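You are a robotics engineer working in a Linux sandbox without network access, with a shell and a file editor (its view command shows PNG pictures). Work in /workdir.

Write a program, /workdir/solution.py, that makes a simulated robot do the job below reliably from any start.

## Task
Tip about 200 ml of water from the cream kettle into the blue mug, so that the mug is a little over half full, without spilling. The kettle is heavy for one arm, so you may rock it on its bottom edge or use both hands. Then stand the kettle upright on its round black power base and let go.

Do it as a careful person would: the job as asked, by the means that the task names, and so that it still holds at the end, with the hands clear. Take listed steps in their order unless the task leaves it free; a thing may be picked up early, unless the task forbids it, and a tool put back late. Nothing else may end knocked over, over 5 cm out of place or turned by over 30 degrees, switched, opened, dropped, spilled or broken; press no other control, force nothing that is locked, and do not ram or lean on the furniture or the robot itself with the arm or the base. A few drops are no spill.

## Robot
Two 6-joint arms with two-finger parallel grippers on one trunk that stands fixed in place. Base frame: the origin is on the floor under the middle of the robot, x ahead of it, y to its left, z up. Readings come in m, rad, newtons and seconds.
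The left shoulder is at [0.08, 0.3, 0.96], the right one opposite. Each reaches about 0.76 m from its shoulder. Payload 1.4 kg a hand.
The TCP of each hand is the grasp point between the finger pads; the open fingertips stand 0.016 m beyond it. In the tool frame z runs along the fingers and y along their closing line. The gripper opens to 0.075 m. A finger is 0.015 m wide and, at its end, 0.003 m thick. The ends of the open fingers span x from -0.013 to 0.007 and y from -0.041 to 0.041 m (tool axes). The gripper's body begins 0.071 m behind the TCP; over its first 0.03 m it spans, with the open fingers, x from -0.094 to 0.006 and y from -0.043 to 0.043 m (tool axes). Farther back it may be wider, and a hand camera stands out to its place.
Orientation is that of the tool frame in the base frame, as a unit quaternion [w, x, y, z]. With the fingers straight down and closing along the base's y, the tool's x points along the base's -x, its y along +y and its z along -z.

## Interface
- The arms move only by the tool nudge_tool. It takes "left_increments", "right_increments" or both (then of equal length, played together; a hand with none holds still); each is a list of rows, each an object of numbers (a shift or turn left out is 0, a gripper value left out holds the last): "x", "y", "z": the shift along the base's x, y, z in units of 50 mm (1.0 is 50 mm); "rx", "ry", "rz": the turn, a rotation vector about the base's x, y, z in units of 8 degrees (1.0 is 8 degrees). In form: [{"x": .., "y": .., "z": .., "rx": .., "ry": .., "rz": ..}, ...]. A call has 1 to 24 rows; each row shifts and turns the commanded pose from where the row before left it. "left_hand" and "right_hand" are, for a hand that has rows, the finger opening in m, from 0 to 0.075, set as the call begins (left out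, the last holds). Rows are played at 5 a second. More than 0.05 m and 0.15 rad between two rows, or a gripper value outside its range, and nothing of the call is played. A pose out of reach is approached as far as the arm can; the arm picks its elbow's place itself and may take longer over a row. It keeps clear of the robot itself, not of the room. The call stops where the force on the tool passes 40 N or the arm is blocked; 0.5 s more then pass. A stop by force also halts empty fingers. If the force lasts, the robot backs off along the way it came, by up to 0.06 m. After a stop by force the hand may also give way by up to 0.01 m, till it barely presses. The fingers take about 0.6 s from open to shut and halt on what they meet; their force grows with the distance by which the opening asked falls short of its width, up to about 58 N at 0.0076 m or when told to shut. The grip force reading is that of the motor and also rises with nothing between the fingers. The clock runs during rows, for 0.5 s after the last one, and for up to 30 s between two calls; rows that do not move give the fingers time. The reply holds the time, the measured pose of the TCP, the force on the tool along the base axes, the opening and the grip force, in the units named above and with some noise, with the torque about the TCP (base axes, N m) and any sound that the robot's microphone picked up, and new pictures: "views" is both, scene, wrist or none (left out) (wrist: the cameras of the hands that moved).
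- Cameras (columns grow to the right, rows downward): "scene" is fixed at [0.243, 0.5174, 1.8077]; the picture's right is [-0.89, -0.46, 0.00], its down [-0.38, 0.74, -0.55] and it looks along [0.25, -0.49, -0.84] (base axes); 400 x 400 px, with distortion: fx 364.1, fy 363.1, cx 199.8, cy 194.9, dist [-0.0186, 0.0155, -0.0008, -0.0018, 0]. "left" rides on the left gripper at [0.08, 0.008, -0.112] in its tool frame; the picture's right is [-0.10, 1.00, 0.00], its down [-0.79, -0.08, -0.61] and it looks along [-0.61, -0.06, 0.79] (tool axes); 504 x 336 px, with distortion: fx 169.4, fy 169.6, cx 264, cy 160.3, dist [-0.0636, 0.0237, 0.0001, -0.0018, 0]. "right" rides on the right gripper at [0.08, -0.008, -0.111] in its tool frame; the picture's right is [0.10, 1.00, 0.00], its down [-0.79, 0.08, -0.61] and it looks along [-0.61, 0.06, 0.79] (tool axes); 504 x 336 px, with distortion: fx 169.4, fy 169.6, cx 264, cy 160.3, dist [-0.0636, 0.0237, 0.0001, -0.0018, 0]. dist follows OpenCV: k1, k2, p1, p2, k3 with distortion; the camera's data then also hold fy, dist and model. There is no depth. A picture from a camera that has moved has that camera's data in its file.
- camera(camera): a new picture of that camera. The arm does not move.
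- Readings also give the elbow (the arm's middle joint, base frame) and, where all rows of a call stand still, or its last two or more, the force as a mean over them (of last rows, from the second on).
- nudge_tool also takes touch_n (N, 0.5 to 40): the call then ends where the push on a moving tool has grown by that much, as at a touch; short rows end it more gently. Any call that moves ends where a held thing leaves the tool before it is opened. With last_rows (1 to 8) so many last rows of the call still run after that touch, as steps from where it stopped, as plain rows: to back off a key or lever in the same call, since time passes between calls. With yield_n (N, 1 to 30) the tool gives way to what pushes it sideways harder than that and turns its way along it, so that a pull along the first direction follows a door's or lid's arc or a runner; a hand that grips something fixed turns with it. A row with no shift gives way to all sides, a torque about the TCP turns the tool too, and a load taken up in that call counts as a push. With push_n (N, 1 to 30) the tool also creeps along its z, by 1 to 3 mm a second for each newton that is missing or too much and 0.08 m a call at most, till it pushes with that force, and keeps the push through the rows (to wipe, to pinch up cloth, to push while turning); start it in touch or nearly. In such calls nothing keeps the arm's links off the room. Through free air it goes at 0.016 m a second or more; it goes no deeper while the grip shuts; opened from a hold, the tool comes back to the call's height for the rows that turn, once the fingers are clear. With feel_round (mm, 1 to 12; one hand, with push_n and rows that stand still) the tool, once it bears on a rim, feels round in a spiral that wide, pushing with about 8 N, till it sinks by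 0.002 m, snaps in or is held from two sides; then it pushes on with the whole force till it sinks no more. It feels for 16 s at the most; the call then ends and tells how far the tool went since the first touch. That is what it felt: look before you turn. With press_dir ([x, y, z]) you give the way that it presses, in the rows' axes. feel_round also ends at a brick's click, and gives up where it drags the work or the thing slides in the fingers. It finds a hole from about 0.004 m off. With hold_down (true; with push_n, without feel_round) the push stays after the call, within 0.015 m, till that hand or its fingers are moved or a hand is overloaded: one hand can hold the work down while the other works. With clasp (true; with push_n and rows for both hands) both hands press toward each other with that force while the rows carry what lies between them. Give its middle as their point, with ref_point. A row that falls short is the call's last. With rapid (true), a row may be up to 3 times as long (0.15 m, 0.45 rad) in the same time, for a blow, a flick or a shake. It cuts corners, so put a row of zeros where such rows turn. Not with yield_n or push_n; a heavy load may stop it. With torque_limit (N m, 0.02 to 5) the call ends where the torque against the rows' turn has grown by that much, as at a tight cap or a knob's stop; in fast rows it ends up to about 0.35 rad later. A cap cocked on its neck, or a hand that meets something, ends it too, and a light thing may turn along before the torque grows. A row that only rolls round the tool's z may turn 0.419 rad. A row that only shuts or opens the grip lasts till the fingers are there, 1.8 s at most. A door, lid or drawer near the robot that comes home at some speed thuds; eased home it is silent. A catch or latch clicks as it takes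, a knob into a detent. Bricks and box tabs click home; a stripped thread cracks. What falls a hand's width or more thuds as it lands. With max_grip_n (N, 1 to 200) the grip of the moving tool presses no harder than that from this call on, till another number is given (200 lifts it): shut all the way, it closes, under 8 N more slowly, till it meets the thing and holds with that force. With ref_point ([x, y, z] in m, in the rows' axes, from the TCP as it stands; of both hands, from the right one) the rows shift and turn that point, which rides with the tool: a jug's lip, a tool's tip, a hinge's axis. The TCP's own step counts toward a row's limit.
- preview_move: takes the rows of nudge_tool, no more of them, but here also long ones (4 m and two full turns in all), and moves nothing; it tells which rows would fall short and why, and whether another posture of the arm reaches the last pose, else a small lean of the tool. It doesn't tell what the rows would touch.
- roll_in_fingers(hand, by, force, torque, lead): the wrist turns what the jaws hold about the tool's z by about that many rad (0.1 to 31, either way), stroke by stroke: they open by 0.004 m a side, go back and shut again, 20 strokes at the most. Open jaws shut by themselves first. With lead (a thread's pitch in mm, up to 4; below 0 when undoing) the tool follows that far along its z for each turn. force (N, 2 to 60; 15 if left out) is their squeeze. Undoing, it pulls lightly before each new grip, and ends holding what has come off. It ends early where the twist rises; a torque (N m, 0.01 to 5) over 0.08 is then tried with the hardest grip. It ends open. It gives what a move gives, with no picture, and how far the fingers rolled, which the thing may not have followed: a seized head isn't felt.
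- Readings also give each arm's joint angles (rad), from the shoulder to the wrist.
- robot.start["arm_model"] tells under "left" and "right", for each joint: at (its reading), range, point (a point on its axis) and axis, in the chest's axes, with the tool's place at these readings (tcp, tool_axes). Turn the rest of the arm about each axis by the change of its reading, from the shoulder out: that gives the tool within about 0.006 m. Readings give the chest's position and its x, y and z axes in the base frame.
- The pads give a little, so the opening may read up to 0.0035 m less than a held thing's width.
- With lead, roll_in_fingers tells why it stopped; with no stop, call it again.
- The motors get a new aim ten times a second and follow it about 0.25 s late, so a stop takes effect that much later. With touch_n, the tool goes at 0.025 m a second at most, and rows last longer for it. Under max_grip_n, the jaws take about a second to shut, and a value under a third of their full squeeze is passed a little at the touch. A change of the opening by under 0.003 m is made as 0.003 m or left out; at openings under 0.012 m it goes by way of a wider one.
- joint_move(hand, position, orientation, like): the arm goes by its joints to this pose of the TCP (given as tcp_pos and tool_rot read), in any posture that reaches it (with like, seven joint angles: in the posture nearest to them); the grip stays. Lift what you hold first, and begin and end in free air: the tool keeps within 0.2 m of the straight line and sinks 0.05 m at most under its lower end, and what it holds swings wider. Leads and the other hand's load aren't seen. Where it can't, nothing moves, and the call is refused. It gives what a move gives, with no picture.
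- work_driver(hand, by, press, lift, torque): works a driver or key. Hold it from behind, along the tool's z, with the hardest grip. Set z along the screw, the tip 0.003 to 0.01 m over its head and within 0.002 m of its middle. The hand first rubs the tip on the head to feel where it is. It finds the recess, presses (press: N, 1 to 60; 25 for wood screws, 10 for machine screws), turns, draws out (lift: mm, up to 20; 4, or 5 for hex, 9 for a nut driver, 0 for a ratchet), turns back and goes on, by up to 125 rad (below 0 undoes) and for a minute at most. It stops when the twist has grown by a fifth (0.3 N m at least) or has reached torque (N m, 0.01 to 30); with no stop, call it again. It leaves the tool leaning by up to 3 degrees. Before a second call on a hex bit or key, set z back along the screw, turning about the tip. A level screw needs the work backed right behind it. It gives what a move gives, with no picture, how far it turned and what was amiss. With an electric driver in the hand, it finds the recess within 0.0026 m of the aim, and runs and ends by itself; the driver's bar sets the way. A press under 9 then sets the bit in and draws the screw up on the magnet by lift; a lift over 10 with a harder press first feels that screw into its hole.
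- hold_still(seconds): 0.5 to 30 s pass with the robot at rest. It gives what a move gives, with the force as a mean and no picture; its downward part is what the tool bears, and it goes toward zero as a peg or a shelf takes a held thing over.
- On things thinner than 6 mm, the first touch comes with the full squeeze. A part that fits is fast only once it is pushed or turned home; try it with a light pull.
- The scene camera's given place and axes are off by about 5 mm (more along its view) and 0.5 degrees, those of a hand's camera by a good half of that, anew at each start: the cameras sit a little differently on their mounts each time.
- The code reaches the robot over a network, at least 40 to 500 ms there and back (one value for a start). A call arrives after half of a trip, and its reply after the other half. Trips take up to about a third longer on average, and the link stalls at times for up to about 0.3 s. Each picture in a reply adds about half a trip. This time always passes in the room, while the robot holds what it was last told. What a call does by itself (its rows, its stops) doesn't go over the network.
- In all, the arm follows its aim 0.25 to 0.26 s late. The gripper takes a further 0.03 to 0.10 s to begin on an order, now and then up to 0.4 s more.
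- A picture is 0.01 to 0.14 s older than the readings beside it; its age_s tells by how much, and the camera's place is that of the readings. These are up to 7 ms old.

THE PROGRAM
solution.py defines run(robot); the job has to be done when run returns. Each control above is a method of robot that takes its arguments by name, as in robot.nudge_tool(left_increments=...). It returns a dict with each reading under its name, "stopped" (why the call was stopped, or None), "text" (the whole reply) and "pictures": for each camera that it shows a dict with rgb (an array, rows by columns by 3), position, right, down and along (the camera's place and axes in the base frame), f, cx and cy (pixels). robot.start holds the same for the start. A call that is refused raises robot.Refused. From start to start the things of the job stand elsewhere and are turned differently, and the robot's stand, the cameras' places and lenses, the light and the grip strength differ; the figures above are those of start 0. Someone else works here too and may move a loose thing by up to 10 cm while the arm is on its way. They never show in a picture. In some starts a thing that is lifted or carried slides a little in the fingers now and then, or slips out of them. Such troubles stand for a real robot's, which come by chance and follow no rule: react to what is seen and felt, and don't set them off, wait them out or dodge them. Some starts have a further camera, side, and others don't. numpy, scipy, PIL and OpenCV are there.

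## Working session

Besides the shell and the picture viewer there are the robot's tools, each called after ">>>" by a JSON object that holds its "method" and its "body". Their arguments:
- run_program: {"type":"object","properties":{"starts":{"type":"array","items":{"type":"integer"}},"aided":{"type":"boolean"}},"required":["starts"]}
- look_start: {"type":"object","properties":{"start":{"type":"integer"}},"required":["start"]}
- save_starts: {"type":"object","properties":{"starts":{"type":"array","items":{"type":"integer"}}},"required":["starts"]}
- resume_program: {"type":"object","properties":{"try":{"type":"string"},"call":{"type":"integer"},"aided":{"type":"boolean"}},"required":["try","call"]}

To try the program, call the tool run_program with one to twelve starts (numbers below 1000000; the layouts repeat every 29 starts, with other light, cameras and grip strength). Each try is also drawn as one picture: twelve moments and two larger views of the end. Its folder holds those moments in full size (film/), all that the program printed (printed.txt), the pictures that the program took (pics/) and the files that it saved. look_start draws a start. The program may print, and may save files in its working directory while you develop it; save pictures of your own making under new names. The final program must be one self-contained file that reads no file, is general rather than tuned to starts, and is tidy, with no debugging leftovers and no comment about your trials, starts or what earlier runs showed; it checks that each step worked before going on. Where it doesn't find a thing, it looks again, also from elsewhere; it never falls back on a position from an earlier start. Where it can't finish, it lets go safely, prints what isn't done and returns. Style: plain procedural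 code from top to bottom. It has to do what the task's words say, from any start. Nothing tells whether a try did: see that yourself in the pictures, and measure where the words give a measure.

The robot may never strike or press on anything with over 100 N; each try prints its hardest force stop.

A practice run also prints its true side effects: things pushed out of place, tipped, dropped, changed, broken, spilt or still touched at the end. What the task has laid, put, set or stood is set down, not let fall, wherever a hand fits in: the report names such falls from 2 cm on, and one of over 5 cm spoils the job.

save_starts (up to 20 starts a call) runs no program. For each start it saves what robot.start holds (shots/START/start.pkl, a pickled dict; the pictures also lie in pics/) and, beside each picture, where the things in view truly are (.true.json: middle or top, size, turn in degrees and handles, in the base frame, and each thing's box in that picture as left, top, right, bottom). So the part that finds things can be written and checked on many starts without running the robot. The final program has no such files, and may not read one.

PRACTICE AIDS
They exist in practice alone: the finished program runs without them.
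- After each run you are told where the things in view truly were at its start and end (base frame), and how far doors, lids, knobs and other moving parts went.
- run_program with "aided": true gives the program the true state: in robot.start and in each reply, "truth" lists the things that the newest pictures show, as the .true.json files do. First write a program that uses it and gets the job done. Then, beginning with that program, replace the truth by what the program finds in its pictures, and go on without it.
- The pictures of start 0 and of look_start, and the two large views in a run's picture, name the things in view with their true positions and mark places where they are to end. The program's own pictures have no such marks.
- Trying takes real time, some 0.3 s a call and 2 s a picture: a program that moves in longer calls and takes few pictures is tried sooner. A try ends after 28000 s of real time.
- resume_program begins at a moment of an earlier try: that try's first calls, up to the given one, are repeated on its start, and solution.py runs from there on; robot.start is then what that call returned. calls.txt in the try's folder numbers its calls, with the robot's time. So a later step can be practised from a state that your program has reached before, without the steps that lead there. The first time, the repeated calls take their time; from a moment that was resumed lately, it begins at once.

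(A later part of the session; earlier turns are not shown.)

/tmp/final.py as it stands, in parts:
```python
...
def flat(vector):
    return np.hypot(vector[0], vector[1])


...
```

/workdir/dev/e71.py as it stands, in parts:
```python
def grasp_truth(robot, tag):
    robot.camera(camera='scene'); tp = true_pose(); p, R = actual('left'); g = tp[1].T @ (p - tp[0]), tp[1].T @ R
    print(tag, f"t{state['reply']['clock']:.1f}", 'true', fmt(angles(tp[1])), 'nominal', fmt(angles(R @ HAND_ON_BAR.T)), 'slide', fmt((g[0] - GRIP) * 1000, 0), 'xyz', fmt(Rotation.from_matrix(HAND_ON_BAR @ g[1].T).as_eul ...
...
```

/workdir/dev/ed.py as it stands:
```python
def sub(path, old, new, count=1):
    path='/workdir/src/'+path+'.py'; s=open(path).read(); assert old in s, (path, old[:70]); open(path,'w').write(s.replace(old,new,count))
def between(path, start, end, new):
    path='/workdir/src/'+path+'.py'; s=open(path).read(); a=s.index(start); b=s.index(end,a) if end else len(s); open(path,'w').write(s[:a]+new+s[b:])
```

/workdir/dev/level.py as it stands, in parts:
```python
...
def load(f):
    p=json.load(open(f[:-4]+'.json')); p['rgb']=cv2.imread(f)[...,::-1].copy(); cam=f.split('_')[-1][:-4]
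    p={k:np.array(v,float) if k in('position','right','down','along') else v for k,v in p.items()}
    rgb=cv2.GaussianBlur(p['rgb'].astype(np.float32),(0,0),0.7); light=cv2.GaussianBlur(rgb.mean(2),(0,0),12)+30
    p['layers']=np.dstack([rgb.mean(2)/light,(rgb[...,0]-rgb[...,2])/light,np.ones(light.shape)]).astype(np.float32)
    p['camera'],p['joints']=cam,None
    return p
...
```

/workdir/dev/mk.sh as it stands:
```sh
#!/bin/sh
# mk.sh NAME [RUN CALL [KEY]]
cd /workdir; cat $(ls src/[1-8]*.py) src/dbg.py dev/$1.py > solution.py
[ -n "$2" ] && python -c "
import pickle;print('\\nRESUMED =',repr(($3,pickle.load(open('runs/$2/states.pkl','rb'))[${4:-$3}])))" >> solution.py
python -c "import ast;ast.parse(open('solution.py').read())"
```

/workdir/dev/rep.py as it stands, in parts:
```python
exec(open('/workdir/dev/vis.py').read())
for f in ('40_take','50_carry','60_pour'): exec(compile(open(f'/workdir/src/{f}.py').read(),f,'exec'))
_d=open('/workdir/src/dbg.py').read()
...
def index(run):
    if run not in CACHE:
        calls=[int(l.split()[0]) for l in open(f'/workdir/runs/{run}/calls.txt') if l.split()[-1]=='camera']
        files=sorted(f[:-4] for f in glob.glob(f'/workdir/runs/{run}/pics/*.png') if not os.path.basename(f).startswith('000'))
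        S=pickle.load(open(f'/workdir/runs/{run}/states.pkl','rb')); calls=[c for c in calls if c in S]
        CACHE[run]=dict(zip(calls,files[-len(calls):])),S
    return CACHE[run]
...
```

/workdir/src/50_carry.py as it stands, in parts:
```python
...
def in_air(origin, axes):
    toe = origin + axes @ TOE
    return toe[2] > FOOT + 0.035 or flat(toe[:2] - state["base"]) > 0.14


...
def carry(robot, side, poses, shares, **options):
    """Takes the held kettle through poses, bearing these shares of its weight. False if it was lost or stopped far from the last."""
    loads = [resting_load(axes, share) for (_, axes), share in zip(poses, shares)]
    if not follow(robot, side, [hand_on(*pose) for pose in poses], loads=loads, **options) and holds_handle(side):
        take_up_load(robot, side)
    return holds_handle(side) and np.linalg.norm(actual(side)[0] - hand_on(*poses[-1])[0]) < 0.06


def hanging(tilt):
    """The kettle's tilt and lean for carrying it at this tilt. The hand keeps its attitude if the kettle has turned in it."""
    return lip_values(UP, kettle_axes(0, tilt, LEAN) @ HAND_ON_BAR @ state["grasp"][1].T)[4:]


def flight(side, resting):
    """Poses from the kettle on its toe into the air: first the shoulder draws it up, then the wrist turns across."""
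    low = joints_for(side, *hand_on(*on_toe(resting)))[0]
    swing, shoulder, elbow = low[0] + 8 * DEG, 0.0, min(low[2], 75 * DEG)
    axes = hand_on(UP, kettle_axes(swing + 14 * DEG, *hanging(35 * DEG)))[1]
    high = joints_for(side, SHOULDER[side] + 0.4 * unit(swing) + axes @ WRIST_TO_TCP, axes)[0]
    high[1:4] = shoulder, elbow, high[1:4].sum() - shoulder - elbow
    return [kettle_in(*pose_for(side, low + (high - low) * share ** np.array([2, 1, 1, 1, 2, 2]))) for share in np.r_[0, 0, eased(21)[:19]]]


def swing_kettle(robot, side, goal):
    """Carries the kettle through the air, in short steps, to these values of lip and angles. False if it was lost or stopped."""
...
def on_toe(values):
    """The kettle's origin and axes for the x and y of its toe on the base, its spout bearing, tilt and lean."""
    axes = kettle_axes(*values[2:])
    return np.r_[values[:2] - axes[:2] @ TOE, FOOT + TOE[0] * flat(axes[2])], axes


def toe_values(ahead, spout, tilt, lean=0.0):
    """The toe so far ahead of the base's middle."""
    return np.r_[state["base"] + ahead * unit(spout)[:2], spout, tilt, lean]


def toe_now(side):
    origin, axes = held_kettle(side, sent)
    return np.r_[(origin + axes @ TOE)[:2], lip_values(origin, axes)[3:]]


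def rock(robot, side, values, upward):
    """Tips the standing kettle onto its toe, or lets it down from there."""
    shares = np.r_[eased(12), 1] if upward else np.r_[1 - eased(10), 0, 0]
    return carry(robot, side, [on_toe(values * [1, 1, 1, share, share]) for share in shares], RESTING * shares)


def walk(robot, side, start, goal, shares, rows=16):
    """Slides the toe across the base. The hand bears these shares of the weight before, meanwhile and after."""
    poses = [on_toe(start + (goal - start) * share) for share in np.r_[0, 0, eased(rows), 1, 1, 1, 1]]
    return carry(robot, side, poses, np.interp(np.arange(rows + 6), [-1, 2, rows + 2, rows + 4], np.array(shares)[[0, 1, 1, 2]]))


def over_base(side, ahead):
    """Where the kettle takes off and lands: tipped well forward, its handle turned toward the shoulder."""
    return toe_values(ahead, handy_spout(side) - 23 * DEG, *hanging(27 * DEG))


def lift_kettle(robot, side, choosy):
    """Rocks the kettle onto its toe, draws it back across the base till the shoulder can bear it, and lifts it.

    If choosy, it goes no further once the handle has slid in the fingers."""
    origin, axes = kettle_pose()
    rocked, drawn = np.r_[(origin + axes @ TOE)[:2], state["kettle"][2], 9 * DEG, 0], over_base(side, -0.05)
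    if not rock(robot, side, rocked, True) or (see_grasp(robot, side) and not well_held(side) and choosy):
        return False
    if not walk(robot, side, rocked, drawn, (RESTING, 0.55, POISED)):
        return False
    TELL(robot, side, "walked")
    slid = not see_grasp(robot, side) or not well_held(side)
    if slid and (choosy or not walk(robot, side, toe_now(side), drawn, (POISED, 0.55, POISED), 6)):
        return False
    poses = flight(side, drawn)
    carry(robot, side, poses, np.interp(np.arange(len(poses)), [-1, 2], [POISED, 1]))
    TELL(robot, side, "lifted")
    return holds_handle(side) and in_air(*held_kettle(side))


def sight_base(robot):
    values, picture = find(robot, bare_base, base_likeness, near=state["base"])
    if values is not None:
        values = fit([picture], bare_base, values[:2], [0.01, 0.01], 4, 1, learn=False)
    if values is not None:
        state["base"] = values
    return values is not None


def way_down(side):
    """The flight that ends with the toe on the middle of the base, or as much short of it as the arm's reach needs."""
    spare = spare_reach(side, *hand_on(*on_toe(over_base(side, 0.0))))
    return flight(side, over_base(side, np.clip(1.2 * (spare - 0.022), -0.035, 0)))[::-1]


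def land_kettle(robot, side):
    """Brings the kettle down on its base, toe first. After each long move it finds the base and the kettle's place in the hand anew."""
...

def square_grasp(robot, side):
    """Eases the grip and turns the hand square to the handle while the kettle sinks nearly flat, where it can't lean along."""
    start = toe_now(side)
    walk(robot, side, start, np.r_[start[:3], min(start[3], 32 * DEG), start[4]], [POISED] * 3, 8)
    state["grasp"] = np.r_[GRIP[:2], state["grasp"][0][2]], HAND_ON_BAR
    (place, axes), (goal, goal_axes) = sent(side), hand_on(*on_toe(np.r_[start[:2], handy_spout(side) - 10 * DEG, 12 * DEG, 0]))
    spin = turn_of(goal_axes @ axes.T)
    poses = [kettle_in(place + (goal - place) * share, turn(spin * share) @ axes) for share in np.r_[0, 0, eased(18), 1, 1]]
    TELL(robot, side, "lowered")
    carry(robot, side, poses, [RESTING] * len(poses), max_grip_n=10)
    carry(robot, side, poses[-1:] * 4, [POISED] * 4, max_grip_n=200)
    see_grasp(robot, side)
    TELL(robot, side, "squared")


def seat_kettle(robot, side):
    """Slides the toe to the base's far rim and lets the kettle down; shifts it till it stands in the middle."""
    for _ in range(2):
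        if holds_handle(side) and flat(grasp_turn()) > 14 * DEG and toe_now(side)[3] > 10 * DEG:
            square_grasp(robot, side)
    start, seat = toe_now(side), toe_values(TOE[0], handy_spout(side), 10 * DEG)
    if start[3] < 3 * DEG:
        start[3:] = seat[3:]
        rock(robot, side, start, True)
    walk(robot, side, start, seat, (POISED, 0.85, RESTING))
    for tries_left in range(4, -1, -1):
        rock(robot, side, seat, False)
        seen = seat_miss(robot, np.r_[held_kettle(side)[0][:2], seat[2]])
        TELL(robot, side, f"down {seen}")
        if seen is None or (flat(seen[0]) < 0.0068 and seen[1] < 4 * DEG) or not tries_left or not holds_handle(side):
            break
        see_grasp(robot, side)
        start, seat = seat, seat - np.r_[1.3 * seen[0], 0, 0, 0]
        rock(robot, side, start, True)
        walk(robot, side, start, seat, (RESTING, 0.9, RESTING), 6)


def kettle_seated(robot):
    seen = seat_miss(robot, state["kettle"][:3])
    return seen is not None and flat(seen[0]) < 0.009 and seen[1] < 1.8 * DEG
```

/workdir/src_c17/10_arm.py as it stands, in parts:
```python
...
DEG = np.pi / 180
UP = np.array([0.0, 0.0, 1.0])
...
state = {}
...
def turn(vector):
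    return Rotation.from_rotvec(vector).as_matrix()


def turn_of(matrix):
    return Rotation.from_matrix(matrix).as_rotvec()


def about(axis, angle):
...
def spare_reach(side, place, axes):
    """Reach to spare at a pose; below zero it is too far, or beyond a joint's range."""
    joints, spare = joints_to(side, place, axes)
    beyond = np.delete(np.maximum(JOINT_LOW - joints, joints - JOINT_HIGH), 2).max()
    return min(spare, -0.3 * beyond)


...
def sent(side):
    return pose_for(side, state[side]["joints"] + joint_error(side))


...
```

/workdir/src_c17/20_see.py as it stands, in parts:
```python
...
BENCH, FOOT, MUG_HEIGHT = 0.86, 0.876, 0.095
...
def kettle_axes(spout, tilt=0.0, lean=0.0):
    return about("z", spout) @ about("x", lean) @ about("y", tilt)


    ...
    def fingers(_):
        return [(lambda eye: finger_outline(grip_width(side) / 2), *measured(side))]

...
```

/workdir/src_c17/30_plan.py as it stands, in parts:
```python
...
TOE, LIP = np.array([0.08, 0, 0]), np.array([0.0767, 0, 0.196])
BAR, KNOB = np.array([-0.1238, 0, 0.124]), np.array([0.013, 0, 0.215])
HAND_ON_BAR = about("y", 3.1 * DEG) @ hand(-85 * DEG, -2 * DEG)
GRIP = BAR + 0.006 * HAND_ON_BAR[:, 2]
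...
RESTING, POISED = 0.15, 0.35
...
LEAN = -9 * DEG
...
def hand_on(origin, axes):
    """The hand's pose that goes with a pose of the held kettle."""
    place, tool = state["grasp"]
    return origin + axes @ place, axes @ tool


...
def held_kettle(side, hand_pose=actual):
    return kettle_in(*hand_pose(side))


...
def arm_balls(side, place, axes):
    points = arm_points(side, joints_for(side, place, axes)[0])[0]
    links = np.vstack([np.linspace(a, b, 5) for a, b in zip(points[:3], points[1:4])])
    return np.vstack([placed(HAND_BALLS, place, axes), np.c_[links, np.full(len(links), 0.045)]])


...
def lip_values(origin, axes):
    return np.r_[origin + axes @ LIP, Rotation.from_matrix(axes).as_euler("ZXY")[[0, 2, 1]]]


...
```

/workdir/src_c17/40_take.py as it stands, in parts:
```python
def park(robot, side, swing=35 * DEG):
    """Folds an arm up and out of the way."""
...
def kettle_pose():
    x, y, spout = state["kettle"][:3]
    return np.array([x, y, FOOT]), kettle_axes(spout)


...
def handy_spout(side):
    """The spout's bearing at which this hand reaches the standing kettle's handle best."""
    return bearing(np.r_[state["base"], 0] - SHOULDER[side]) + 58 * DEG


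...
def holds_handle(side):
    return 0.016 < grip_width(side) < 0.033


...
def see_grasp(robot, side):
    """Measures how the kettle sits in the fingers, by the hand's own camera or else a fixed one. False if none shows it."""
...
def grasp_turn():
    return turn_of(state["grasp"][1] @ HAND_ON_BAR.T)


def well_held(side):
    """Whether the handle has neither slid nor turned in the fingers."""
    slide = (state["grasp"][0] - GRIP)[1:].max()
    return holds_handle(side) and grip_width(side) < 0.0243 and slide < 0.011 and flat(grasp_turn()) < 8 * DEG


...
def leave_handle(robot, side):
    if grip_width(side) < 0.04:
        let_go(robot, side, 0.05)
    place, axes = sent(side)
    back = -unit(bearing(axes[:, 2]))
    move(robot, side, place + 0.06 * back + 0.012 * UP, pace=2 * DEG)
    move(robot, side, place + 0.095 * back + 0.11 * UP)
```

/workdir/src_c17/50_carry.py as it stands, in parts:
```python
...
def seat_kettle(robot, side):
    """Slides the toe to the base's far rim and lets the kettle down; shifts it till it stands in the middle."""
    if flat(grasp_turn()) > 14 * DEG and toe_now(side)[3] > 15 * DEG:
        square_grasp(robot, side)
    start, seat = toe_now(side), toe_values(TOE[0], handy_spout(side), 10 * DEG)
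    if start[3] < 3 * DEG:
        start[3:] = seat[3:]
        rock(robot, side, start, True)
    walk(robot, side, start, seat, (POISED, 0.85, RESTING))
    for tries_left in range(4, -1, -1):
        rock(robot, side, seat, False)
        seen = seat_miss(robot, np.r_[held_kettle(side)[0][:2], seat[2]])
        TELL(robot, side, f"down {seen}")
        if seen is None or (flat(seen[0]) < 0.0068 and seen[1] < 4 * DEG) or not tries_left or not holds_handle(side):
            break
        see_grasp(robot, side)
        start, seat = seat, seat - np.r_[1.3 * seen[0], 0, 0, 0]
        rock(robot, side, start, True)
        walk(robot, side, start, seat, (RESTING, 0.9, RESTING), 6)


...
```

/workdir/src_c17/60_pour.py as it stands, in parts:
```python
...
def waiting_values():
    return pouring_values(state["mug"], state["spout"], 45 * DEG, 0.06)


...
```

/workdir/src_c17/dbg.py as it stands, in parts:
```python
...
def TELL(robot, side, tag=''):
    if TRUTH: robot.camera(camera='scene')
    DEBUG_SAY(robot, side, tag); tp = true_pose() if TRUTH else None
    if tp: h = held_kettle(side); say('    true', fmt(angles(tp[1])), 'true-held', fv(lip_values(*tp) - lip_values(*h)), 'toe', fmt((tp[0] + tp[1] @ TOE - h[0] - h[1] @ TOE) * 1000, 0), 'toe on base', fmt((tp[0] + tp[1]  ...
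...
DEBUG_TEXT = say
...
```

```bash
cd /workdir && cat > dev/h9.py <<'E'
exec(open('/workdir/dev/h2.py').read().split("if __name__")[0])
def cyl(b,m): return np.hypot(np.maximum(np.hypot(b[:,0]-m[0],b[:,1]-m[1])-0.04,0),np.maximum(b[:,2]-BENCH-0.095,0))-b[:,3]
state['errors']=np.zeros(48); side='left'
def gr(a,b,dz): K=about('x',a*DEG)@about('z',b*DEG); return BAR+[0,0,dz]+K.T@(GRIP-BAR),K.T@HAND_ON_BAR
for s in (23,26,10,21,1,22):
    T=load(s)[1]; state['base']=np.array(T['kettle base']['centre'][:2]); mug=tm(T)
    for g in ((0,0,0),(15,-6,.018),(24,-22,.015),(48,-55,.018),(-20,20,.015)):
        G=state['grasp']=gr(*g); dn=way_down(side); end=np.r_[(dn[-1][0]+dn[-1][1]@TOE)[:2],lip_values(*dn[-1])[3:]]
        f=lambda H:f"{min(cyl(arm_balls(side,*h),mug).min() for h in H)*1000:.0f}/{min(spare_reach(side,*h) for h in H)*1000:.0f}"
        W=lambda a,b:f([hand_on(*on_toe(a+(b-a)*x)) for x in np.linspace(0,1,8)])
        out=[f'land {f([hand_on(*p) for p in dn])} {fmt(end[3:]/DEG,0)}']
        seat=toe_values(0.08,handy_spout(side),10*DEG); out.append('direct '+W(end,seat))
        if g[0]==0:
            d=over_base(side,-0.05); out.append('walk '+W(toe_values(0.08,handy_spout(side),9*DEG),d*[1,1,1,1,0]))
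            out.append('fly '+f([hand_on(*flight(side,d*[1,1,1,1,b])[r]) for r,b in enumerate(np.interp(np.arange(21),[3,8],[0,1]))])+' was '+f([hand_on(*p) for p in flight(side,d)]))
        else:
          for ahead,dsp,t1,t2 in ((None,10,0,12),(0.03,10,5,15),(0.05,7,8,15)):
            state['grasp']=G; xy=end[:2] if ahead is None else toe_values(ahead,handy_spout(side)-dsp*DEG,0)[:2]
            low=np.r_[xy,end[2],min(end[3]-t1*DEG,32*DEG),end[4]]; h0=hand_on(*on_toe(low)); a=W(end,low); state['grasp']=np.r_[GRIP[:2],state['grasp'][0][2]],HAND_ON_BAR
            e2=np.r_[xy,handy_spout(side)-dsp*DEG,t2*DEG,0]; h1=hand_on(*on_toe(e2)); sp=turn_of(h1[1]@h0[1].T)
            out.append(f'| {ahead} low {a} sq '+f([(h0[0]+(h1[0]-h0[0])*x,turn(sp*x)@h0[1]) for x in np.linspace(0,1,8)]))
        print(s,g,*out)
E
python dev/h9.py; ls -t dev/e7*.py | head; cat dev/e72.py
```

```text
23 (0, 0, 0) land 74/22 [27 -9] direct 57/15 walk 36/17 fly 43/37 was 37/65
23 (15, -6, 0.018) land 66/22 [27 2] direct 49/22 | None low 66/22 sq 21/22 | 0.03 low 66/21 sq 55/21 | 0.05 low 66/20 sq 69/9
23 (24, -22, 0.015) land 60/45 [30 2] direct 6/40 | None low 60/45 sq 20/45 | 0.03 low 59/45 sq 53/21 | 0.05 low 60/45 sq 66/10
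23 (48, -55, 0.018) land 110/21 [45 -3] direct -45/-36 | None low 56/21 sq 15/58 | 0.03 low 58/21 sq 55/19 | 0.05 low 62/21 sq 62/7
23 (-20, 20, 0.015) land 93/-322 [37 -16] direct 88/-95 | None low 92/-122 sq 11/-117 | 0.03 low 102/-172 sq 50/-172 | 0.05 low 102/-179 sq 65/-179
26 (0, 0, 0) land 49/58 [27 -9] direct 41/51 walk 25/53 fly 33/72 was 17/73
26 (15, -6, 0.018) land 58/58 [27 2] direct 34/58 | None low 58/58 sq 23/58 | 0.03 low 57/57 sq 49/56 | 0.05 low 57/56 sq 62/44
26 (24, -22, 0.015) land 60/72 [30 2] direct 5/77 | None low 60/80 sq 22/80 | 0.03 low 57/80 sq 47/57 | 0.05 low 57/80 sq 58/45
26 (48, -55, 0.018) land 124/47 [45 -3] direct -23/-1 | None low 56/47 sq 25/84 | 0.03 low 56/47 sq 50/55 | 0.05 low 57/47 sq 57/43
26 (-20, 20, 0.015) land 61/-323 [37 -16] direct 66/-123 | None low 58/-155 sq 1/-153 | 0.03 low 70/-191 sq 44/-191 | 0.05 low 70/-218 sq 59/-218
10 (0, 0, 0) land 64/41 [27 -9] direct 62/34 walk 43/37 fly 45/56 was 27/72
10 (15, -6, 0.018) land 80/41 [27 2] direct 36/41 | None low 80/41 sq 52/41 | 0.03 low 80/40 sq 75/40 | 0.05 low 80/39 sq 86/28
10 (24, -22, 0.015) land 85/64 [30 2] direct 5/60 | None low 85/64 sq 51/64 | 0.03 low 83/64 sq 74/41 | 0.05 low 73/64 sq 73/29
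10 (48, -55, 0.018) land 124/31 [45 -3] direct -16/-17 | None low 56/31 sq 53/68 | 0.03 low 56/31 sq 56/38 | 0.05 low 57/31 sq 57/26
10 (-20, 20, 0.015) land 51/-323 [37 -16] direct 62/-110 | None low 50/-139 sq 3/-136 | 0.03 low 62/-176 sq 71/-176 | 0.05 low 62/-200 sq 86/-200
21 (0, 0, 0) land 109/22 [27 -9] direct 92/15 walk 67/17 fly 69/37 was 67/65
21 (15, -6, 0.018) land 96/22 [27 2] direct 71/22 | None low 96/22 sq 50/22 | 0.03 low 96/21 sq 87/21 | 0.05 low 96/20 sq 102/9
21 (24, -22, 0.015) land 86/45 [30 2] direct 21/40 | None low 86/45 sq 49/45 | 0.03 low 86/45 sq 85/21 | 0.05 low 86/45 sq 99/10
21 (48, -55, 0.018) land 133/21 [45 -3] direct -45/-36 | None low 59/21 sq 40/58 | 0.03 low 69/21 sq 69/19 | 0.05 low 77/21 sq 77/7
21 (-20, 20, 0.015) land 120/-322 [37 -16] direct 119/-95 | None low 116/-122 sq -4/-117 | 0.03 low 127/-172 sq 83/-172 | 0.05 low 127/-179 sq 98/-179
1 (0, 0, 0) land 251/53 [27 -9] direct 211/46 walk 200/49 fly 206/67 was 218/72
1 (15, -6, 0.018) land 215/53 [27 2] direct 197/53 | None low 215/53 sq 170/53 | 0.03 low 215/52 sq 204/52 | 0.05 low 215/51 sq 215/40
1 (24, -22, 0.015) land 191/72 [30 2] direct 170/73 | None low 191/76 sq 169/76 | 0.03 low 191/76 sq 203/53 | 0.05 low 191/76 sq 214/41
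1 (48, -55, 0.018) land 216/42 [45 -3] direct 86/-5 | None low 173/42 sq 162/80 | 0.03 low 199/42 sq 193/50 | 0.05 low 212/42 sq 209/38
1 (-20, 20, 0.015) land 248/-323 [37 -16] direct 245/-119 | None low 240/-150 sq 122/-148 | 0.03 low 256/-187 sq 201/-187 | 0.05 low 256/-213 sq 212/-213
22 (0, 0, 0) land 253/53 [27 -9] direct 203/46 walk 198/49 fly 210/67 was 226/72
22 (15, -6, 0.018) land 213/53 [27 2] direct 187/53 | None low 213/53 sq 170/53 | 0.03 low 213/52 sq 201/52 | 0.05 low 213/51 sq 209/40
22 (24, -22, 0.015) land 187/72 [30 2] direct 163/73 | None low 187/76 sq 169/76 | 0.03 low 187/76 sq 200/53 | 0.05 low 187/76 sq 209/41
22 (48, -55, 0.018) land 203/42 [45 -3] direct 83/-5 | None low 162/42 sq 157/80 | 0.03 low 189/42 sq 184/50 | 0.05 low 203/42 sq 201/38
22 (-20, 20, 0.015) land 251/-323 [37 -16] direct 235/-119 | None low 245/-150 sq 124/-148 | 0.03 low 259/-187 sq 199/-187 | 0.05 low 259/-213 sq 207/-213
dev/e74.py
dev/e73.py
dev/e72.py
dev/e71.py
dev/e70.py
dev/e7.py

say = DEBUG_TEXT = print
def DEBUG_FIT(*a): pass
def run(robot):
    robot = begin(robot); side = 'left'; state['reply'] = robot.start
    for s in SHOULDER: restart_from_here(s)
    take_up_load(robot, side); TELL(robot, side, 'resumed')
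    fill_mug(robot, side); TELL(robot, side, 'filled'); land_kettle(robot, side)
    if holds_handle(side): seat_kettle(robot, side)
    leave_handle(robot, side); park(robot, side); print(kettle_seated(robot), state['level'], state['level_seen'])
```

```bash
cd /workdir && cp -r src src_c18 && python - <<'E'
exec(open('dev/ed.py').read())
between('50_carry','def hanging','def flight','''def hanging(spout, tilt):
    """The kettle's spout bearing, tilt and lean for carrying it. If it has turned in the fingers, the hand keeps its attitude,
    but takes up such a turn of the spout as straightens the wrist."""
    swung, tilt, lean = lip_values(UP, kettle_axes(0, tilt, LEAN) @ HAND_ON_BAR @ state["grasp"][1].T)[3:]
    return spout + max(swung, 0), tilt, lean


''')
sub('50_carry','kettle_axes(swing + 14 * DEG, *hanging(35 * DEG))','kettle_axes(*hanging(swing + 14 * DEG, 35 * DEG))')
sub('50_carry','toe_values(ahead, handy_spout(side) - 23 * DEG, *hanging(27 * DEG))','toe_values(ahead, *hanging(handy_spout(side) - 23 * DEG, 27 * DEG))')
between('50_carry','def lift_kettle','def sight_base','''def lift_kettle(robot, side, choosy):
    """Rocks the kettle onto its toe, draws it back across the base till the shoulder can bear it, and lifts it.

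    It is made to lean only once its toe is off the base. If choosy, it goes no further once the handle has slid in the fingers."""
    origin, axes = kettle_pose()
    rocked, drawn = np.r_[(origin + axes @ TOE)[:2], state["kettle"][2], 9 * DEG, 0], over_base(side, -0.05)
    upright = np.r_[drawn[:4], 0]
    if not rock(robot, side, rocked, True) or (see_grasp(robot, side) and not well_held(side) and choosy):
        return False
    if not walk(robot, side, rocked, upright, (RESTING, 0.55, POISED)):
        return False
    TELL(robot, side, "walked")
    slid = not see_grasp(robot, side) or not well_held(side)
    if slid and (choosy or not walk(robot, side, toe_now(side), upright, (POISED, 0.55, POISED), 6)):
        return False
    rows = np.arange(21)
    poses = [flight(side, upright + (drawn - upright) * share)[row] for row, share in zip(rows, np.interp(rows, [3, 8], [0, 1]))]
    carry(robot, side, poses, np.interp(rows, [-1, 2], [POISED, 1]))
    TELL(robot, side, "lifted")
    return holds_handle(side) and in_air(*held_kettle(side))


''')
between('50_carry','def square_grasp','    spin = turn_of(goal_axes','''def square_grasp(robot, side):
    """Slides the toe forward, so that the wrist is clear of what stands near. Then eases the grip and turns the hand square
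    to the handle while the kettle sinks nearly flat, where it can't lean along."""
    start, square = toe_now(side), toe_values(0.03, handy_spout(side) - 10 * DEG, 15 * DEG)
    walk(robot, side, start, np.r_[square[:2], start[2], np.clip(start[3] - 5 * DEG, square[3], 32 * DEG), start[4]], (POISED, 0.85, POISED))
    state["grasp"] = np.r_[GRIP[:2], state["grasp"][0][2]], HAND_ON_BAR
    (place, axes), (goal, goal_axes) = sent(side), hand_on(*on_toe(square))
''')
E
sed -i 's/for s in (23,26,10,21,1,22)/for s in (23,26,22)/; s/(-20,20,.015))/(-20,20,.015),(-10,10,0),(13,7,0))/; s/((None,10,0,12),(0.03,10,5,15),(0.05,7,8,15))/((0.03,10,5,15),)/' dev/h9.py; python dev/h9.py; cat dev/e71.py; grep -n "" runs/078_start232/calls.txt | sed -n '66,80p' | tr '\n' ';'; python -c "
import pickle; print(sorted(pickle.load(open('runs/078_start232/states.pkl','rb')).keys()))"; ls -d runs/07[9]* runs/08*232
```

```text
23 (0, 0, 0) land 74/22 [27 -9] direct 57/15 walk 36/17 fly 43/37 was 37/65
23 (15, -6, 0.018) land 66/22 [27 2] direct 49/22 | 0.03 low 66/21 sq 55/21
23 (24, -22, 0.015) land 60/45 [30 2] direct 6/40 | 0.03 low 59/45 sq 53/21
23 (48, -55, 0.018) land 110/21 [45 -3] direct -45/-36 | 0.03 low 58/21 sq 55/19
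23 (-20, 20, 0.015) land 77/7 [37 -16] direct 77/-71 | 0.03 low 77/-21 sq 50/-21
23 (-10, 10, 0) land 66/21 [31 -13] direct 66/-19 | 0.03 low 66/6 sq 42/6
23 (13, 7, 0) land 41/22 [26 6] direct 41/18 | 0.03 low 41/-4 sq 43/-4
26 (0, 0, 0) land 49/58 [27 -9] direct 41/51 walk 25/53 fly 33/72 was 17/73
26 (15, -6, 0.018) land 58/58 [27 2] direct 34/58 | 0.03 low 57/57 sq 49/56
26 (24, -22, 0.015) land 60/72 [30 2] direct 5/77 | 0.03 low 57/80 sq 47/57
26 (48, -55, 0.018) land 124/47 [45 -3] direct -23/-1 | 0.03 low 56/47 sq 50/55
26 (-20, 20, 0.015) land 85/23 [37 -16] direct 85/-36 | 0.03 low 85/14 sq 44/14
26 (-10, 10, 0) land 56/47 [31 -13] direct 56/16 | 0.03 low 56/41 sq 36/41
26 (13, 7, 0) land 53/37 [26 6] direct 25/37 | 0.03 low 53/32 sq 38/32
22 (0, 0, 0) land 253/53 [27 -9] direct 203/46 walk 198/49 fly 210/67 was 226/72
22 (15, -6, 0.018) land 213/53 [27 2] direct 187/53 | 0.03 low 213/52 sq 201/52
22 (24, -22, 0.015) land 187/72 [30 2] direct 163/73 | 0.03 low 187/76 sq 200/53
22 (48, -55, 0.018) land 203/42 [45 -3] direct 83/-5 | 0.03 low 189/42 sq 184/50
22 (-20, 20, 0.015) land 261/21 [37 -16] direct 252/-40 | 0.03 low 261/10 sq 199/10
22 (-10, 10, 0) land 248/42 [31 -13] direct 230/12 | 0.03 low 248/37 sq 194/37
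22 (13, 7, 0) land 212/32 [26 6] direct 203/32 | 0.03 low 212/28 sq 194/28

def grasp_truth(robot, tag):
    robot.camera(camera='scene'); tp = true_pose(); p, R = actual('left'); g = tp[1].T @ (p - tp[0]), tp[1].T @ R
    print(tag, f"t{state['reply']['clock']:.1f}", 'true', fmt(angles(tp[1])), 'nominal', fmt(angles(R @ HAND_ON_BAR.T)), 'slide', fmt((g[0] - GRIP) * 1000, 0), 'xyz', fmt(Rotation.from_matrix(HAND_ON_BAR @ g[1].T).as_euler('XYZ') / DEG), 'w', grip_width('left'), 'F', state['reply']['left_force'], 'z', round(p[2], 3))
def run(robot):
    robot = begin(robot); side = 'left'; state['reply'] = robot.start if 'left_tcp_pos' in robot.start else state['reply']
    drawn = over_base(side, -0.05); start = drawn * [1, 1, 1, 1, 0]; pose = on_toe(start)
    step(robot, side, hand_on(*pose), resting_load(pose[1], POISED)); grasp_truth(robot, 'start')
    walk(robot, side, start, drawn, (POISED, 0.55, POISED), 6); grasp_truth(robot, 'leaned')
    poses = flight(side, drawn)
    carry(robot, side, poses, np.interp(np.arange(len(poses)), [-1, 2], [POISED, 1])); grasp_truth(robot, 'up')
    state['reply'] = robot.hold_still(seconds=5); grasp_truth(robot, 'later'); robot.camera(camera='left')
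66:66 150.6 s nudge_tool;67:67 152.9 s nudge_tool;68:68 153.2 s camera;69:69 157.3 s nudge_tool;70:70 159.5 s nudge_tool;71:71 159.8 s camera;72:72 164.4 s nudge_tool;73:73 164.7 s camera;74:74 176.7 s nudge_tool;75:75 177.0 s camera;76:76 185.7 s nudge_tool;77:77 186.8 s joint_move;78:78 188.0 s joint_move;79:79 189.0 s joint_move;80:80 190.0 s joint_move;[75, 76]
runs/079_start232
runs/081_start232
runs/082_start232
runs/083_start232
runs/084_start232
runs/085_start232
runs/086_start232
runs/087_start232
```

```bash
cd /workdir && python - <<'E'
s=open('dev/e71.py').read()
a=s.index("    walk(robot, side, start, drawn")
s=s[:a]+'''    rows = np.arange(21); upright = start
    poses = [flight(side, upright + (drawn - upright) * share)[row] for row, share in zip(rows, np.interp(rows, [3, 8], [0, 1]))]
    carry(robot, side, poses, np.interp(rows, [-1, 2], [POISED, 1])); grasp_truth(robot, 'up')
    swing_kettle(robot, side, waiting_values()); grasp_truth(robot, 'waiting')
    land_kettle(robot, side)
    if holds_handle(side): seat_kettle(robot, side)
    leave_handle(robot, side); park(robot, side); print(kettle_seated(robot))
say = DEBUG_TEXT = print
def DEBUG_FIT(*a): pass
'''
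open('dev/e75.py','w').write(s)
E
sh dev/mk.sh e75 078_start232 75; cat runs/08[12]_start232/printed.txt | head -12
```

```text
start t178.1 true [25.7 19.7 0.2] nominal [25.8 19.5 -0.4] slide [9 -4 5] xyz [0.6 0.2 0.0] w 0.0221 F [-4.4, 1.9, -10.4] z 1.06
The left arm stopped in row 7 (left hand): the arm was blocked; the commanded pose is now the
7 t182.3 true [0.7 34.4 9.8] nominal [23.7 28.0 3.3] slide [12 6 20] xyz [17.6 1.2 -16.6] w 0.0224 F [-7.9, 0.9, -4.1] z 1.081
The left arm stopped in row 8 (left hand): the arm was blocked; the commanded pose is now the
11 t186.6 true [-36.9 54.4 2.5] nominal [21.2 27.7 6.4] slide [2 17 25] xyz [39.4 3.3 -49.4] w 0.0228 F [-6.2, 0.1, -17.0] z 1.115
16 t189.4 true [-41.3 45.7 3.5] nominal [17.3 21.7 -1.5] slide [3 16 23] xyz [40.7 3.5 -50.0] w 0.0228 F [1.0, 0.6, -17.8] z 1.275
21 t191.7 true [-45.8 48.0 0.3] nominal [12.9 26.1 -1.2] slide [3 16 23] xyz [40.6 3.1 -49.6] w 0.0228 F [-1.4, 0.1, -18.2] z 1.316
later t200.9 true [-45.8 47.8 0.4] nominal [12.8 25.9 -1.2] slide [3 16 23] xyz [40.5 3.3 -49.5] w 0.0228 F [1.0, -0.5, -15.0] z 1.318
start t178.1 true [25.6 19.6 0.3] nominal [25.9 19.4 -0.4] slide [9 -4 5] xyz [0.7 0.2 -0.1] w 0.0221 F [-5.0, 2.0, -11.9] z 1.061
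The left arm stopped in row 13 (left hand): the arm was blocked; the commanded pose is now th
11 t183.5 true [4.7 41.9 11.2] nominal [21.9 36.5 -1.5] slide [9 1 24] xyz [20.7 2.8 -5.9] w 0.0224 F [7.9, -0.7, -12.6] z 1.108
21 t187.4 true [-7.7 36.4 6.0] nominal [13.1 32.2 -8.3] slide [11 3 24] xyz [23.7 2.5 -10.0] w 0.0224 F [8.5, 0.0, -8.1] z 1.303
```

>>> {"method": "resume_program", "body": {"try": "078_start232", "call": 75, "aided": true}}

```text
start 232: the program ran to its end; ended at 317 s after 68 calls; force stops 0; side effects: none; picture: runs/090_start232/film.png
truly, at the start (base frame, m): kettle middle [0.794, 0.139, 0.974], turned -45.0 degrees; mug middle [0.434, -0.067, 0.907], turned -178.0 degrees; kettle base middle [0.772, 0.161, 0.871], turned -45.0 degrees; ukulele middle [0.779, -0.339, 0.894], turned -137.0 degrees; cleaning sponge middle [0.587, 0.064, 0.875]; tap head middle [0.585, 0.585, 1.009], turned to 0.0 degrees (shut 0.0, open 85.0); ukulele a string middle [0.757, -0.342, 0.929], slid to -0.0 (shut 0.0, open 0.003); ukulele e string middle [0.765, -0.334, 0.929], slid to -0.0 (shut 0.0, open 0.003); ukulele c string middle [0.774, -0.326, 0.929], slid to -0.0 (shut 0.0, open 0.003); ukulele g string middle [0.782, -0.318, 0.929], slid to -0.0 (shut 0.0, open 0.003); plug middle [0.511, 0.68, 0.886], turned -45.0 degrees; kettle switch middle [0.743, 0.054, 0.898], turned to 0.0 degrees (shut 0.0, open 14.0); picks drawer middle [0.748, -0.171, 0.66], slid to 0.0 (shut 0.0, open 0.35); bench tuner middle [0.82, -0.17, 0.87], turned -45.0 degrees; kettle lid middle [0.775, 0.159, 1.075], turned to -0.0 degrees (shut 0.0, open 82.0)
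truly, at the end (base frame, m): kettle middle [0.753, 0.136, 0.974], turned -135.0 degrees; mug middle [0.434, -0.067, 0.907], turned -178.0 degrees; kettle base middle [0.771, 0.16, 0.871], turned -46.0 degrees; tap head middle [0.585, 0.585, 1.009], turned to 0.0 degrees (shut 0.0, open 85.0); plug middle [0.511, 0.68, 0.886], turned -45.0 degrees; room light switch rocker middle [0.414, 0.838, 1.243], turned to 7.0 degrees (shut -7.0, open 7.0)
truly, parts that move: tap head turns from 0 (shut) to 85 (open) degrees: 0 at the start, 0 to 0 on the way, 0 at the end; ukulele a string slides from 0 (shut) to 3 (open) mm: -0 at the start, -0 to -0 on the way, -0 at the end; ukulele e string slides from 0 (shut) to 3 (open) mm: -0 at the start, -0 to -0 on the way, -0 at the end; ukulele c string slides from 0 (shut) to 3 (open) mm: -0 at the start, -0 to -0 on the way, -0 at the end; ukulele g string slides from 0 (shut) to 3 (open) mm: -0 at the start, -0 to -0 on the way, -0 at the end; kettle switch turns from 0 (shut) to 14 (open) degrees: 0 at the start, 0 to 0 on the way, -0 at the end; picks drawer slides from 0 (shut) to 350 (open) mm: 0 at the start, 0 to 0 on the way, 0 at the end; kettle lid turns from 0 (shut) to 82 (open) degrees: -0 at the start, -0 to -0 on the way, -0 at the end
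start t178.2 true [25.9 24.4 0.4] nominal [26.4 24.5 -0.1] slide [10 -2 5] xyz [0.6 -0.2 -0.2] w 0.0221 F [-10.2, 1.3, -9.0] z 1.071
up t183.7 true [-2.4 34.0 2.2] nominal [17.0 30.8 -9.2] slide [10 5 22] xyz [20.2 2.5 -10.9] w 0.0228 F [0.8, 0.6, -15.0] z 1.362
waiting t197.7 true [-35.6 47.7 6.7] nominal [-15.1 42.4 -0.2] slide [5 8 25] xyz [19.6 2.3 -10.2] w 0.0228 F [3.5, -1.7, -7.5] z 1.232
  grasp left True [ 4.  1. 13.] [-18.3  -2.6   9.3] 0.0228
  grasp left True [ 4.  2. 13.] [-26.2  -5.   14.9] 0.0224
  grasp left True [ 4. -2. 18.] [-33.6 -10.1  18.8] 0.0224
landed #117 t233 e[2 -0 5] r[1 -1 1] w22.4 lag71 F[-4 1 -3] K[0.761 0.135] y-157 t37 B[0.770 0.160] y-46
    true [16.5 35.6 9.6] true-held [-8 -8 1][-0.5 -0.6 -0.4] toe [-6 -7 -0] toe on base [-13 -1 -2]
The left arm stopped in row 24 (left hand): the arm was blocked; the commanded pose is now th
lowered #120 t246 e[1 1 0] r[-0 -0 -0] w22.4 lag9 F[-7 0 -1] K[0.792 0.144] y-160 t32 B[0.770 0.160] y-46
    true [14.3 30.6 9.6] true-held [36 -94 -24][-32.4 8.7 21.3] toe [-44 -14 -13] toe on base [32 -1 -2]
  grasp left True [ 3. -0. 14.] [-21.3  -6.3  20.9] 0.0228
squared #124 t253 e[8 11 8] r[1 -3 2] w22.8 lag74 F[-1 1 -7] K[0.770 0.133] y-162 t24 B[0.770 0.160] y-46
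    true [13.3 20.1 13.1] true-held [-9 -3 -0][0.3 -1.0 -0.2] toe [-6 -3 -1] toe on base [34 1 2]
lowered #127 t270 e[1 -1 -0] r[0 -2 -0] w22.8 lag87 F[8 -2 -6] K[0.759 0.135] y-167 t23 B[0.770 0.160] y-46
    true [8.9 19.2 13.3] true-held [25 -93 -37][-26.5 10.1 16.4] toe [-25 -36 -25] toe on base [27 5 3]
  grasp left True [ 4. -0. 14.] [-22.8  -7.6  21.4] 0.0224
squared #131 t277 e[9 12 14] r[0 -3 3] w22.4 lag60 F[-9 3 -5] K[0.768 0.133] y-162 t26 B[0.771 0.160] y-46
    true [12.6 21.7 13.7] true-held [-9 -4 2][0.3 -1.2 -0.3] toe [-5 -4 -0] toe on base [27 2 2]
down (array([ 0.003, -0.003]), np.float64(0.00405831646887726)) #136 t297 e[0 2 -1] r[-1 0 1] w22.4 lag11 F[-2 3 3] K[0.775 0.158] y-135 t0 B[0.771 0.160] y-46
    true [45.1 0.1 -0.1] true-held [-1 -9 4][-2.5 -0.8 0.1] toe [0 -7 4] toe on base [82 -4 -0]
True
```

```bash
cd /workdir && python - <<'E'
exec(open('dev/ed.py').read())
sub('50_carry','''    for _ in range(2):
        if holds_handle(side) and flat(grasp_turn()) > 14 * DEG and toe_now(side)[3] > 10 * DEG:
            square_grasp(robot, side)
''','''    if flat(grasp_turn()) > 14 * DEG and toe_now(side)[3] > 15 * DEG:
        square_grasp(robot, side)
''')
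E
python dev/final.py /tmp/new.py; diff dev/final_c15.txt /tmp/new.py | grep -v "^---" | cut -c1-170 | head -150
```

```text
unused top-level: []
mug_outline unused {'z'} unknown set()
see_fingers unused {'eye'} unknown set()
1479 lines; longest 141 ; over 140: 1
658a659,661
> # Carried nearly upright, the kettle leans toward the wrist. Should it slip, it then doesn't swing out round the fingertips.
> LEAN = -9 * DEG
> 
669,674d671
< def kettle_with(local, point, spout, tilt):
<     """The kettle's origin and axes when a place on it is at point."""
<     axes = kettle_axes(spout, tilt)
<     return point - axes @ local, axes
< 
< 
963,966c960,961
< def see_grasp(robot, side):
<     """Measures in the hand's own picture how the kettle sits in the fingers, however far it has turned. False if it doesn't show."""
<     (origin, axes), picture = held_kettle(side), look(robot, side, [side])
< 
> def held_in_picture(picture, origin, axes):
>     """The kettle's origin and axes if it was held in this pose and may since have slid or turned far. None if it doesn't show."""
974,975c969,971
<     angles, spread = np.arange(-42, 43, 6) * DEG, [0.002, 0.008, 0.012, 0.25, 0.06, 0.25]
<     turns = sorted((np.r_[0, 0, 0, x, 0, z] for x in angles for z in angles), key=lambda values: -merit(values, 12, 3.0))
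>     angles = np.arange(-42, 61, 6) * DEG
>     spread = [0.002 if picture["camera"] in SHOULDER else 0.008, 0.008, 0.012, 0.25, 0.06, 0.25]
>     turns = sorted((np.r_[0, 0, 0, x, 0, -z] for x in angles for z in angles), key=lambda values: -merit(values, 12, 3.0))
979,981c975,989
<     if best is not None:
<         note_grasp(side, *kettle_in_hand(best)[0][1:])
<     return best is not None
>     return None if best is None else kettle_in_hand(best)[0][1:]
> 
> 
> def see_grasp(robot, side):
>     """Measures how the kettle sits in the fingers, by the hand's own camera or else a fixed one. False if none shows it."""
>     for camera in [side] + state["fixed"]:
>         pose = held_in_picture(look(robot, camera, [side] if camera == side else SHOULDER), *held_kettle(side))
>         if pose is not None:
>             note_grasp(side, *pose)
>             break
>     return pose is not None
> 
> 
> def grasp_turn():
>     return turn_of(state["grasp"][1] @ HAND_ON_BAR.T)
986,987c994,995
<     miss, spin = state["grasp"][0] - GRIP, turn_of(state["grasp"][1] @ HAND_ON_BAR.T)
<     return holds_handle(side) and grip_width(side) < 0.0243 and miss[1:].max() < 0.011 and flat(spin) < 8 * DEG
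>     slide = (state["grasp"][0] - GRIP)[1:].max()
>     return holds_handle(side) and grip_width(side) < 0.0243 and slide < 0.011 and flat(grasp_turn()) < 8 * DEG
1049c1057
< def carry(robot, side, poses, shares):
> def carry(robot, side, poses, shares, **options):
1052c1060
<     if not follow(robot, side, [hand_on(*pose) for pose in poses], loads=loads) and holds_handle(side):
>     if not follow(robot, side, [hand_on(*pose) for pose in poses], loads=loads, **options) and holds_handle(side):
1056a1065,1071
> def hanging(spout, tilt):
>     """The kettle's spout bearing, tilt and lean for carrying it. If it has turned in the fingers, the hand keeps its attitude,
>     but takes up such a turn of the spout as straightens the wrist."""
>     swung, tilt, lean = lip_values(UP, kettle_axes(0, tilt, LEAN) @ HAND_ON_BAR @ state["grasp"][1].T)[3:]
>     return spout + max(swung, 0), tilt, lean
> 
> 
1061c1076
<     axes = hand_on(UP, kettle_axes(swing + 14 * DEG, 35 * DEG))[1]
>     axes = hand_on(UP, kettle_axes(*hanging(swing + 14 * DEG, 35 * DEG)))[1]
1083,1084c1098,1100
<     """The kettle's origin and axes for the x and y of its toe on the base, its spout bearing and its tilt."""
<     return kettle_with(TOE, np.r_[values[:2], FOOT], *values[2:])
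>     """The kettle's origin and axes for the x and y of its toe on the base, its spout bearing, tilt and lean."""
>     axes = kettle_axes(*values[2:])
>     return np.r_[values[:2] - axes[:2] @ TOE, FOOT + TOE[0] * flat(axes[2])], axes
1087c1103
< def toe_values(ahead, spout, tilt):
> def toe_values(ahead, spout, tilt, lean=0.0):
1089c1105
<     return np.r_[state["base"] + ahead * unit(spout)[:2], spout, tilt]
>     return np.r_[state["base"] + ahead * unit(spout)[:2], spout, tilt, lean]
1094c1110
<     return np.r_[(origin + axes @ TOE)[:2], lip_values(origin, axes)[3:5]]
>     return np.r_[(origin + axes @ TOE)[:2], lip_values(origin, axes)[3:]]
1100c1116
<     return carry(robot, side, [on_toe(values * [1, 1, 1, share]) for share in shares], RESTING * shares)
>     return carry(robot, side, [on_toe(values * [1, 1, 1, share, share]) for share in shares], RESTING * shares)
1111c1127
<     return toe_values(ahead, handy_spout(side) - 23 * DEG, 22 * DEG)
>     return toe_values(ahead, *hanging(handy_spout(side) - 23 * DEG, 27 * DEG))
1117c1133
<     If choosy, it goes no further once the handle has slid in the fingers."""
>     It is made to lean only once its toe is off the base. If choosy, it goes no further once the handle has slid in the fingers."""
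1119c1135,1136
<     rocked, drawn = np.r_[(origin + axes @ TOE)[:2], state["kettle"][2], 9 * DEG], over_base(side, -0.05)
>     rocked, drawn = np.r_[(origin + axes @ TOE)[:2], state["kettle"][2], 9 * DEG, 0], over_base(side, -0.05)
>     upright = np.r_[drawn[:4], 0]
1122c1139
<     if not walk(robot, side, rocked, drawn, (RESTING, 0.55, POISED)):
>     if not walk(robot, side, rocked, upright, (RESTING, 0.55, POISED)):
1125c1142
<     if slid and (choosy or not walk(robot, side, toe_now(side), drawn, (POISED, 0.55, POISED), 6)):
>     if slid and (choosy or not walk(robot, side, toe_now(side), upright, (POISED, 0.55, POISED), 6)):
1127,1128c1144,1146
<     poses = flight(side, drawn)
<     carry(robot, side, poses, np.interp(np.arange(len(poses)), [-1, 2], [POISED, 1]))
>     rows = np.arange(21)
>     poses = [flight(side, upright + (drawn - upright) * share)[row] for row, share in zip(rows, np.interp(rows, [3, 8], [0, 1]))]
>     carry(robot, side, poses, np.interp(rows, [-1, 2], [POISED, 1]))
1170a1189,1202
> def square_grasp(robot, side):
>     """Slides the toe forward, so that the wrist is clear of what stands near. Then eases the grip and turns the hand square
>     to the handle while the kettle sinks nearly flat, where it can't lean along."""
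>     start, square = toe_now(side), toe_values(0.03, handy_spout(side) - 10 * DEG, 15 * DEG)
>     walk(robot, side, start, np.r_[square[:2], start[2], np.clip(start[3] - 5 * DEG, square[3], 32 * DEG), start[4]], (POISED, 0.85, POISED))
>     state["grasp"] = np.r_[GRIP[:2], state["grasp"][0][2]], HAND_ON_BAR
>     (place, axes), (goal, goal_axes) = sent(side), hand_on(*on_toe(square))
>     spin = turn_of(goal_axes @ axes.T)
>     poses = [kettle_in(place + (goal - place) * share, turn(spin * share) @ axes) for share in np.r_[0, 0, eased(18), 1, 1]]
>     carry(robot, side, poses, [RESTING] * len(poses), max_grip_n=10)
>     carry(robot, side, poses[-1:] * 4, [POISED] * 4, max_grip_n=200)
>     see_grasp(robot, side)
> 
> 
1172a1205,1206
>     if flat(grasp_turn()) > 14 * DEG and toe_now(side)[3] > 15 * DEG:
>         square_grasp(robot, side)
1175c1209
<         start[3] = seat[3]
>         start[3:] = seat[3:]
1184c1218
<         start, seat = seat, seat - np.r_[1.3 * seen[0], 0, 0]
>         start, seat = seat, seat - np.r_[1.3 * seen[0], 0, 0, 0]
1380c1414
<     """Carries the kettle to the mug and pours, following the mug if it has been moved."""
>     """Carries the kettle to the mug and pours, following the mug if it has been moved. Stops if the kettle has swung far round."""
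1384a1419,1420
>             if np.linalg.norm(grasp_turn()) > 45 * DEG:
>                 break
```

```bash
cd /workdir && python - <<'E'
import glob,os,re,json,numpy as np
for a,b in ((223,252),(224,253),(227,256),(229,258),(226,255)):
  for s in (a,b):
    r=glob.glob(f'runs/0[78][78]_start{s}')[0]
    L=[l.split() for l in open(r+'/calls.txt')]
    seq=''.join(l[-1][0] for l in L); t=np.array([float(l[1]) for l in L])
    m=list(re.finditer(r'(j+c{2,3}){5,}j+c(?=j)',seq))
    if not m: print(s,'?'); continue
    m=m[-1]; J=[i for i in range(m.start(),m.end()) if seq[i]=='j' and seq[i+1]=='c']
    print(s,len(J),np.round(np.diff(t[J]),1))
E
```

```text
223 16 [4.1 4.4 3.  2.9 3.3 3.3 3.2 3.4 3.3 3.  3.2 3.1 3.2 3.1 3.4]
252 16 [5.4 5.3 4.  4.  4.  4.2 3.8 3.8 4.4 4.1 3.9 4.  3.7 3.7 4.2]
224 16 [4.7 4.4 2.9 3.3 3.2 3.1 3.2 3.2 3.2 3.3 3.2 3.2 3.3 3.3 3.3]
253 14 [5.9 5.  3.8 4.7 4.7 5.1 3.9 4.1 3.7 4.1 3.8 4.  4.1]
227 18 [4.2 4.6 3.5 3.8 4.1 3.5 3.5 4.4 4.4 4.  4.  4.1 4.  3.6 4.1 4.2 4. ]
256 16 [3.8 4.8 3.1 3.7 3.8 3.2 3.6 3.4 3.2 4.1 3.8 3.2 3.7 3.8 2.9]
229 16 [3.  3.2 2.8 2.2 2.2 2.2 2.  2.3 2.3 2.  2.4 2.  2.2 2.3 2.3]
258 17 [4.6 3.7 3.1 3.2 3.2 3.7 3.2 2.9 3.1 2.9 3.1 3.1 3.3 3.5 2.7 3.1]
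226 16 [3.8 2.9 2.3 2.3 2.  2.4 2.4 3.  2.4 2.4 2.3 2.6 2.3 2.1 2.5]
255 16 [3.6 2.5 2.2 2.4 2.6 1.8 2.3 2.3 2.1 2.5 2.2 2.2 2.4 2.4 2.3]
```

```bash
cd /workdir && python - <<'E'
exec(open('dev/ed.py').read())
sub('50_carry','''    walk(robot, side, start, np.r_[square[:2], start[2], np.clip(start[3] - 5 * DEG, square[3], 32 * DEG), start[4]], (POISED, 0.85, POISED))
''','''    tilt = np.clip(start[3] - 5 * DEG, square[3], 32 * DEG)
    walk(robot, side, start, np.r_[square[:2], start[2], tilt, start[4]], (POISED, 0.85, POISED))
''')
E
python dev/final.py && cp solution.py dev/final_c19.txt && cp -r src src_c19 && md5sum solution.py && grep -c "truth\|DEBUG\|TELL\|open(" solution.py; python -c "exec(open('solution.py').read()); print('loads')"
```

```text
unused top-level: []
mug_outline unused {'z'} unknown set()
see_fingers unused {'eye'} unknown set()
1480 lines; longest 140 ; over 140: 0
71353000d8390221da02ff0fd0a0e346  solution.py
0
loads
```

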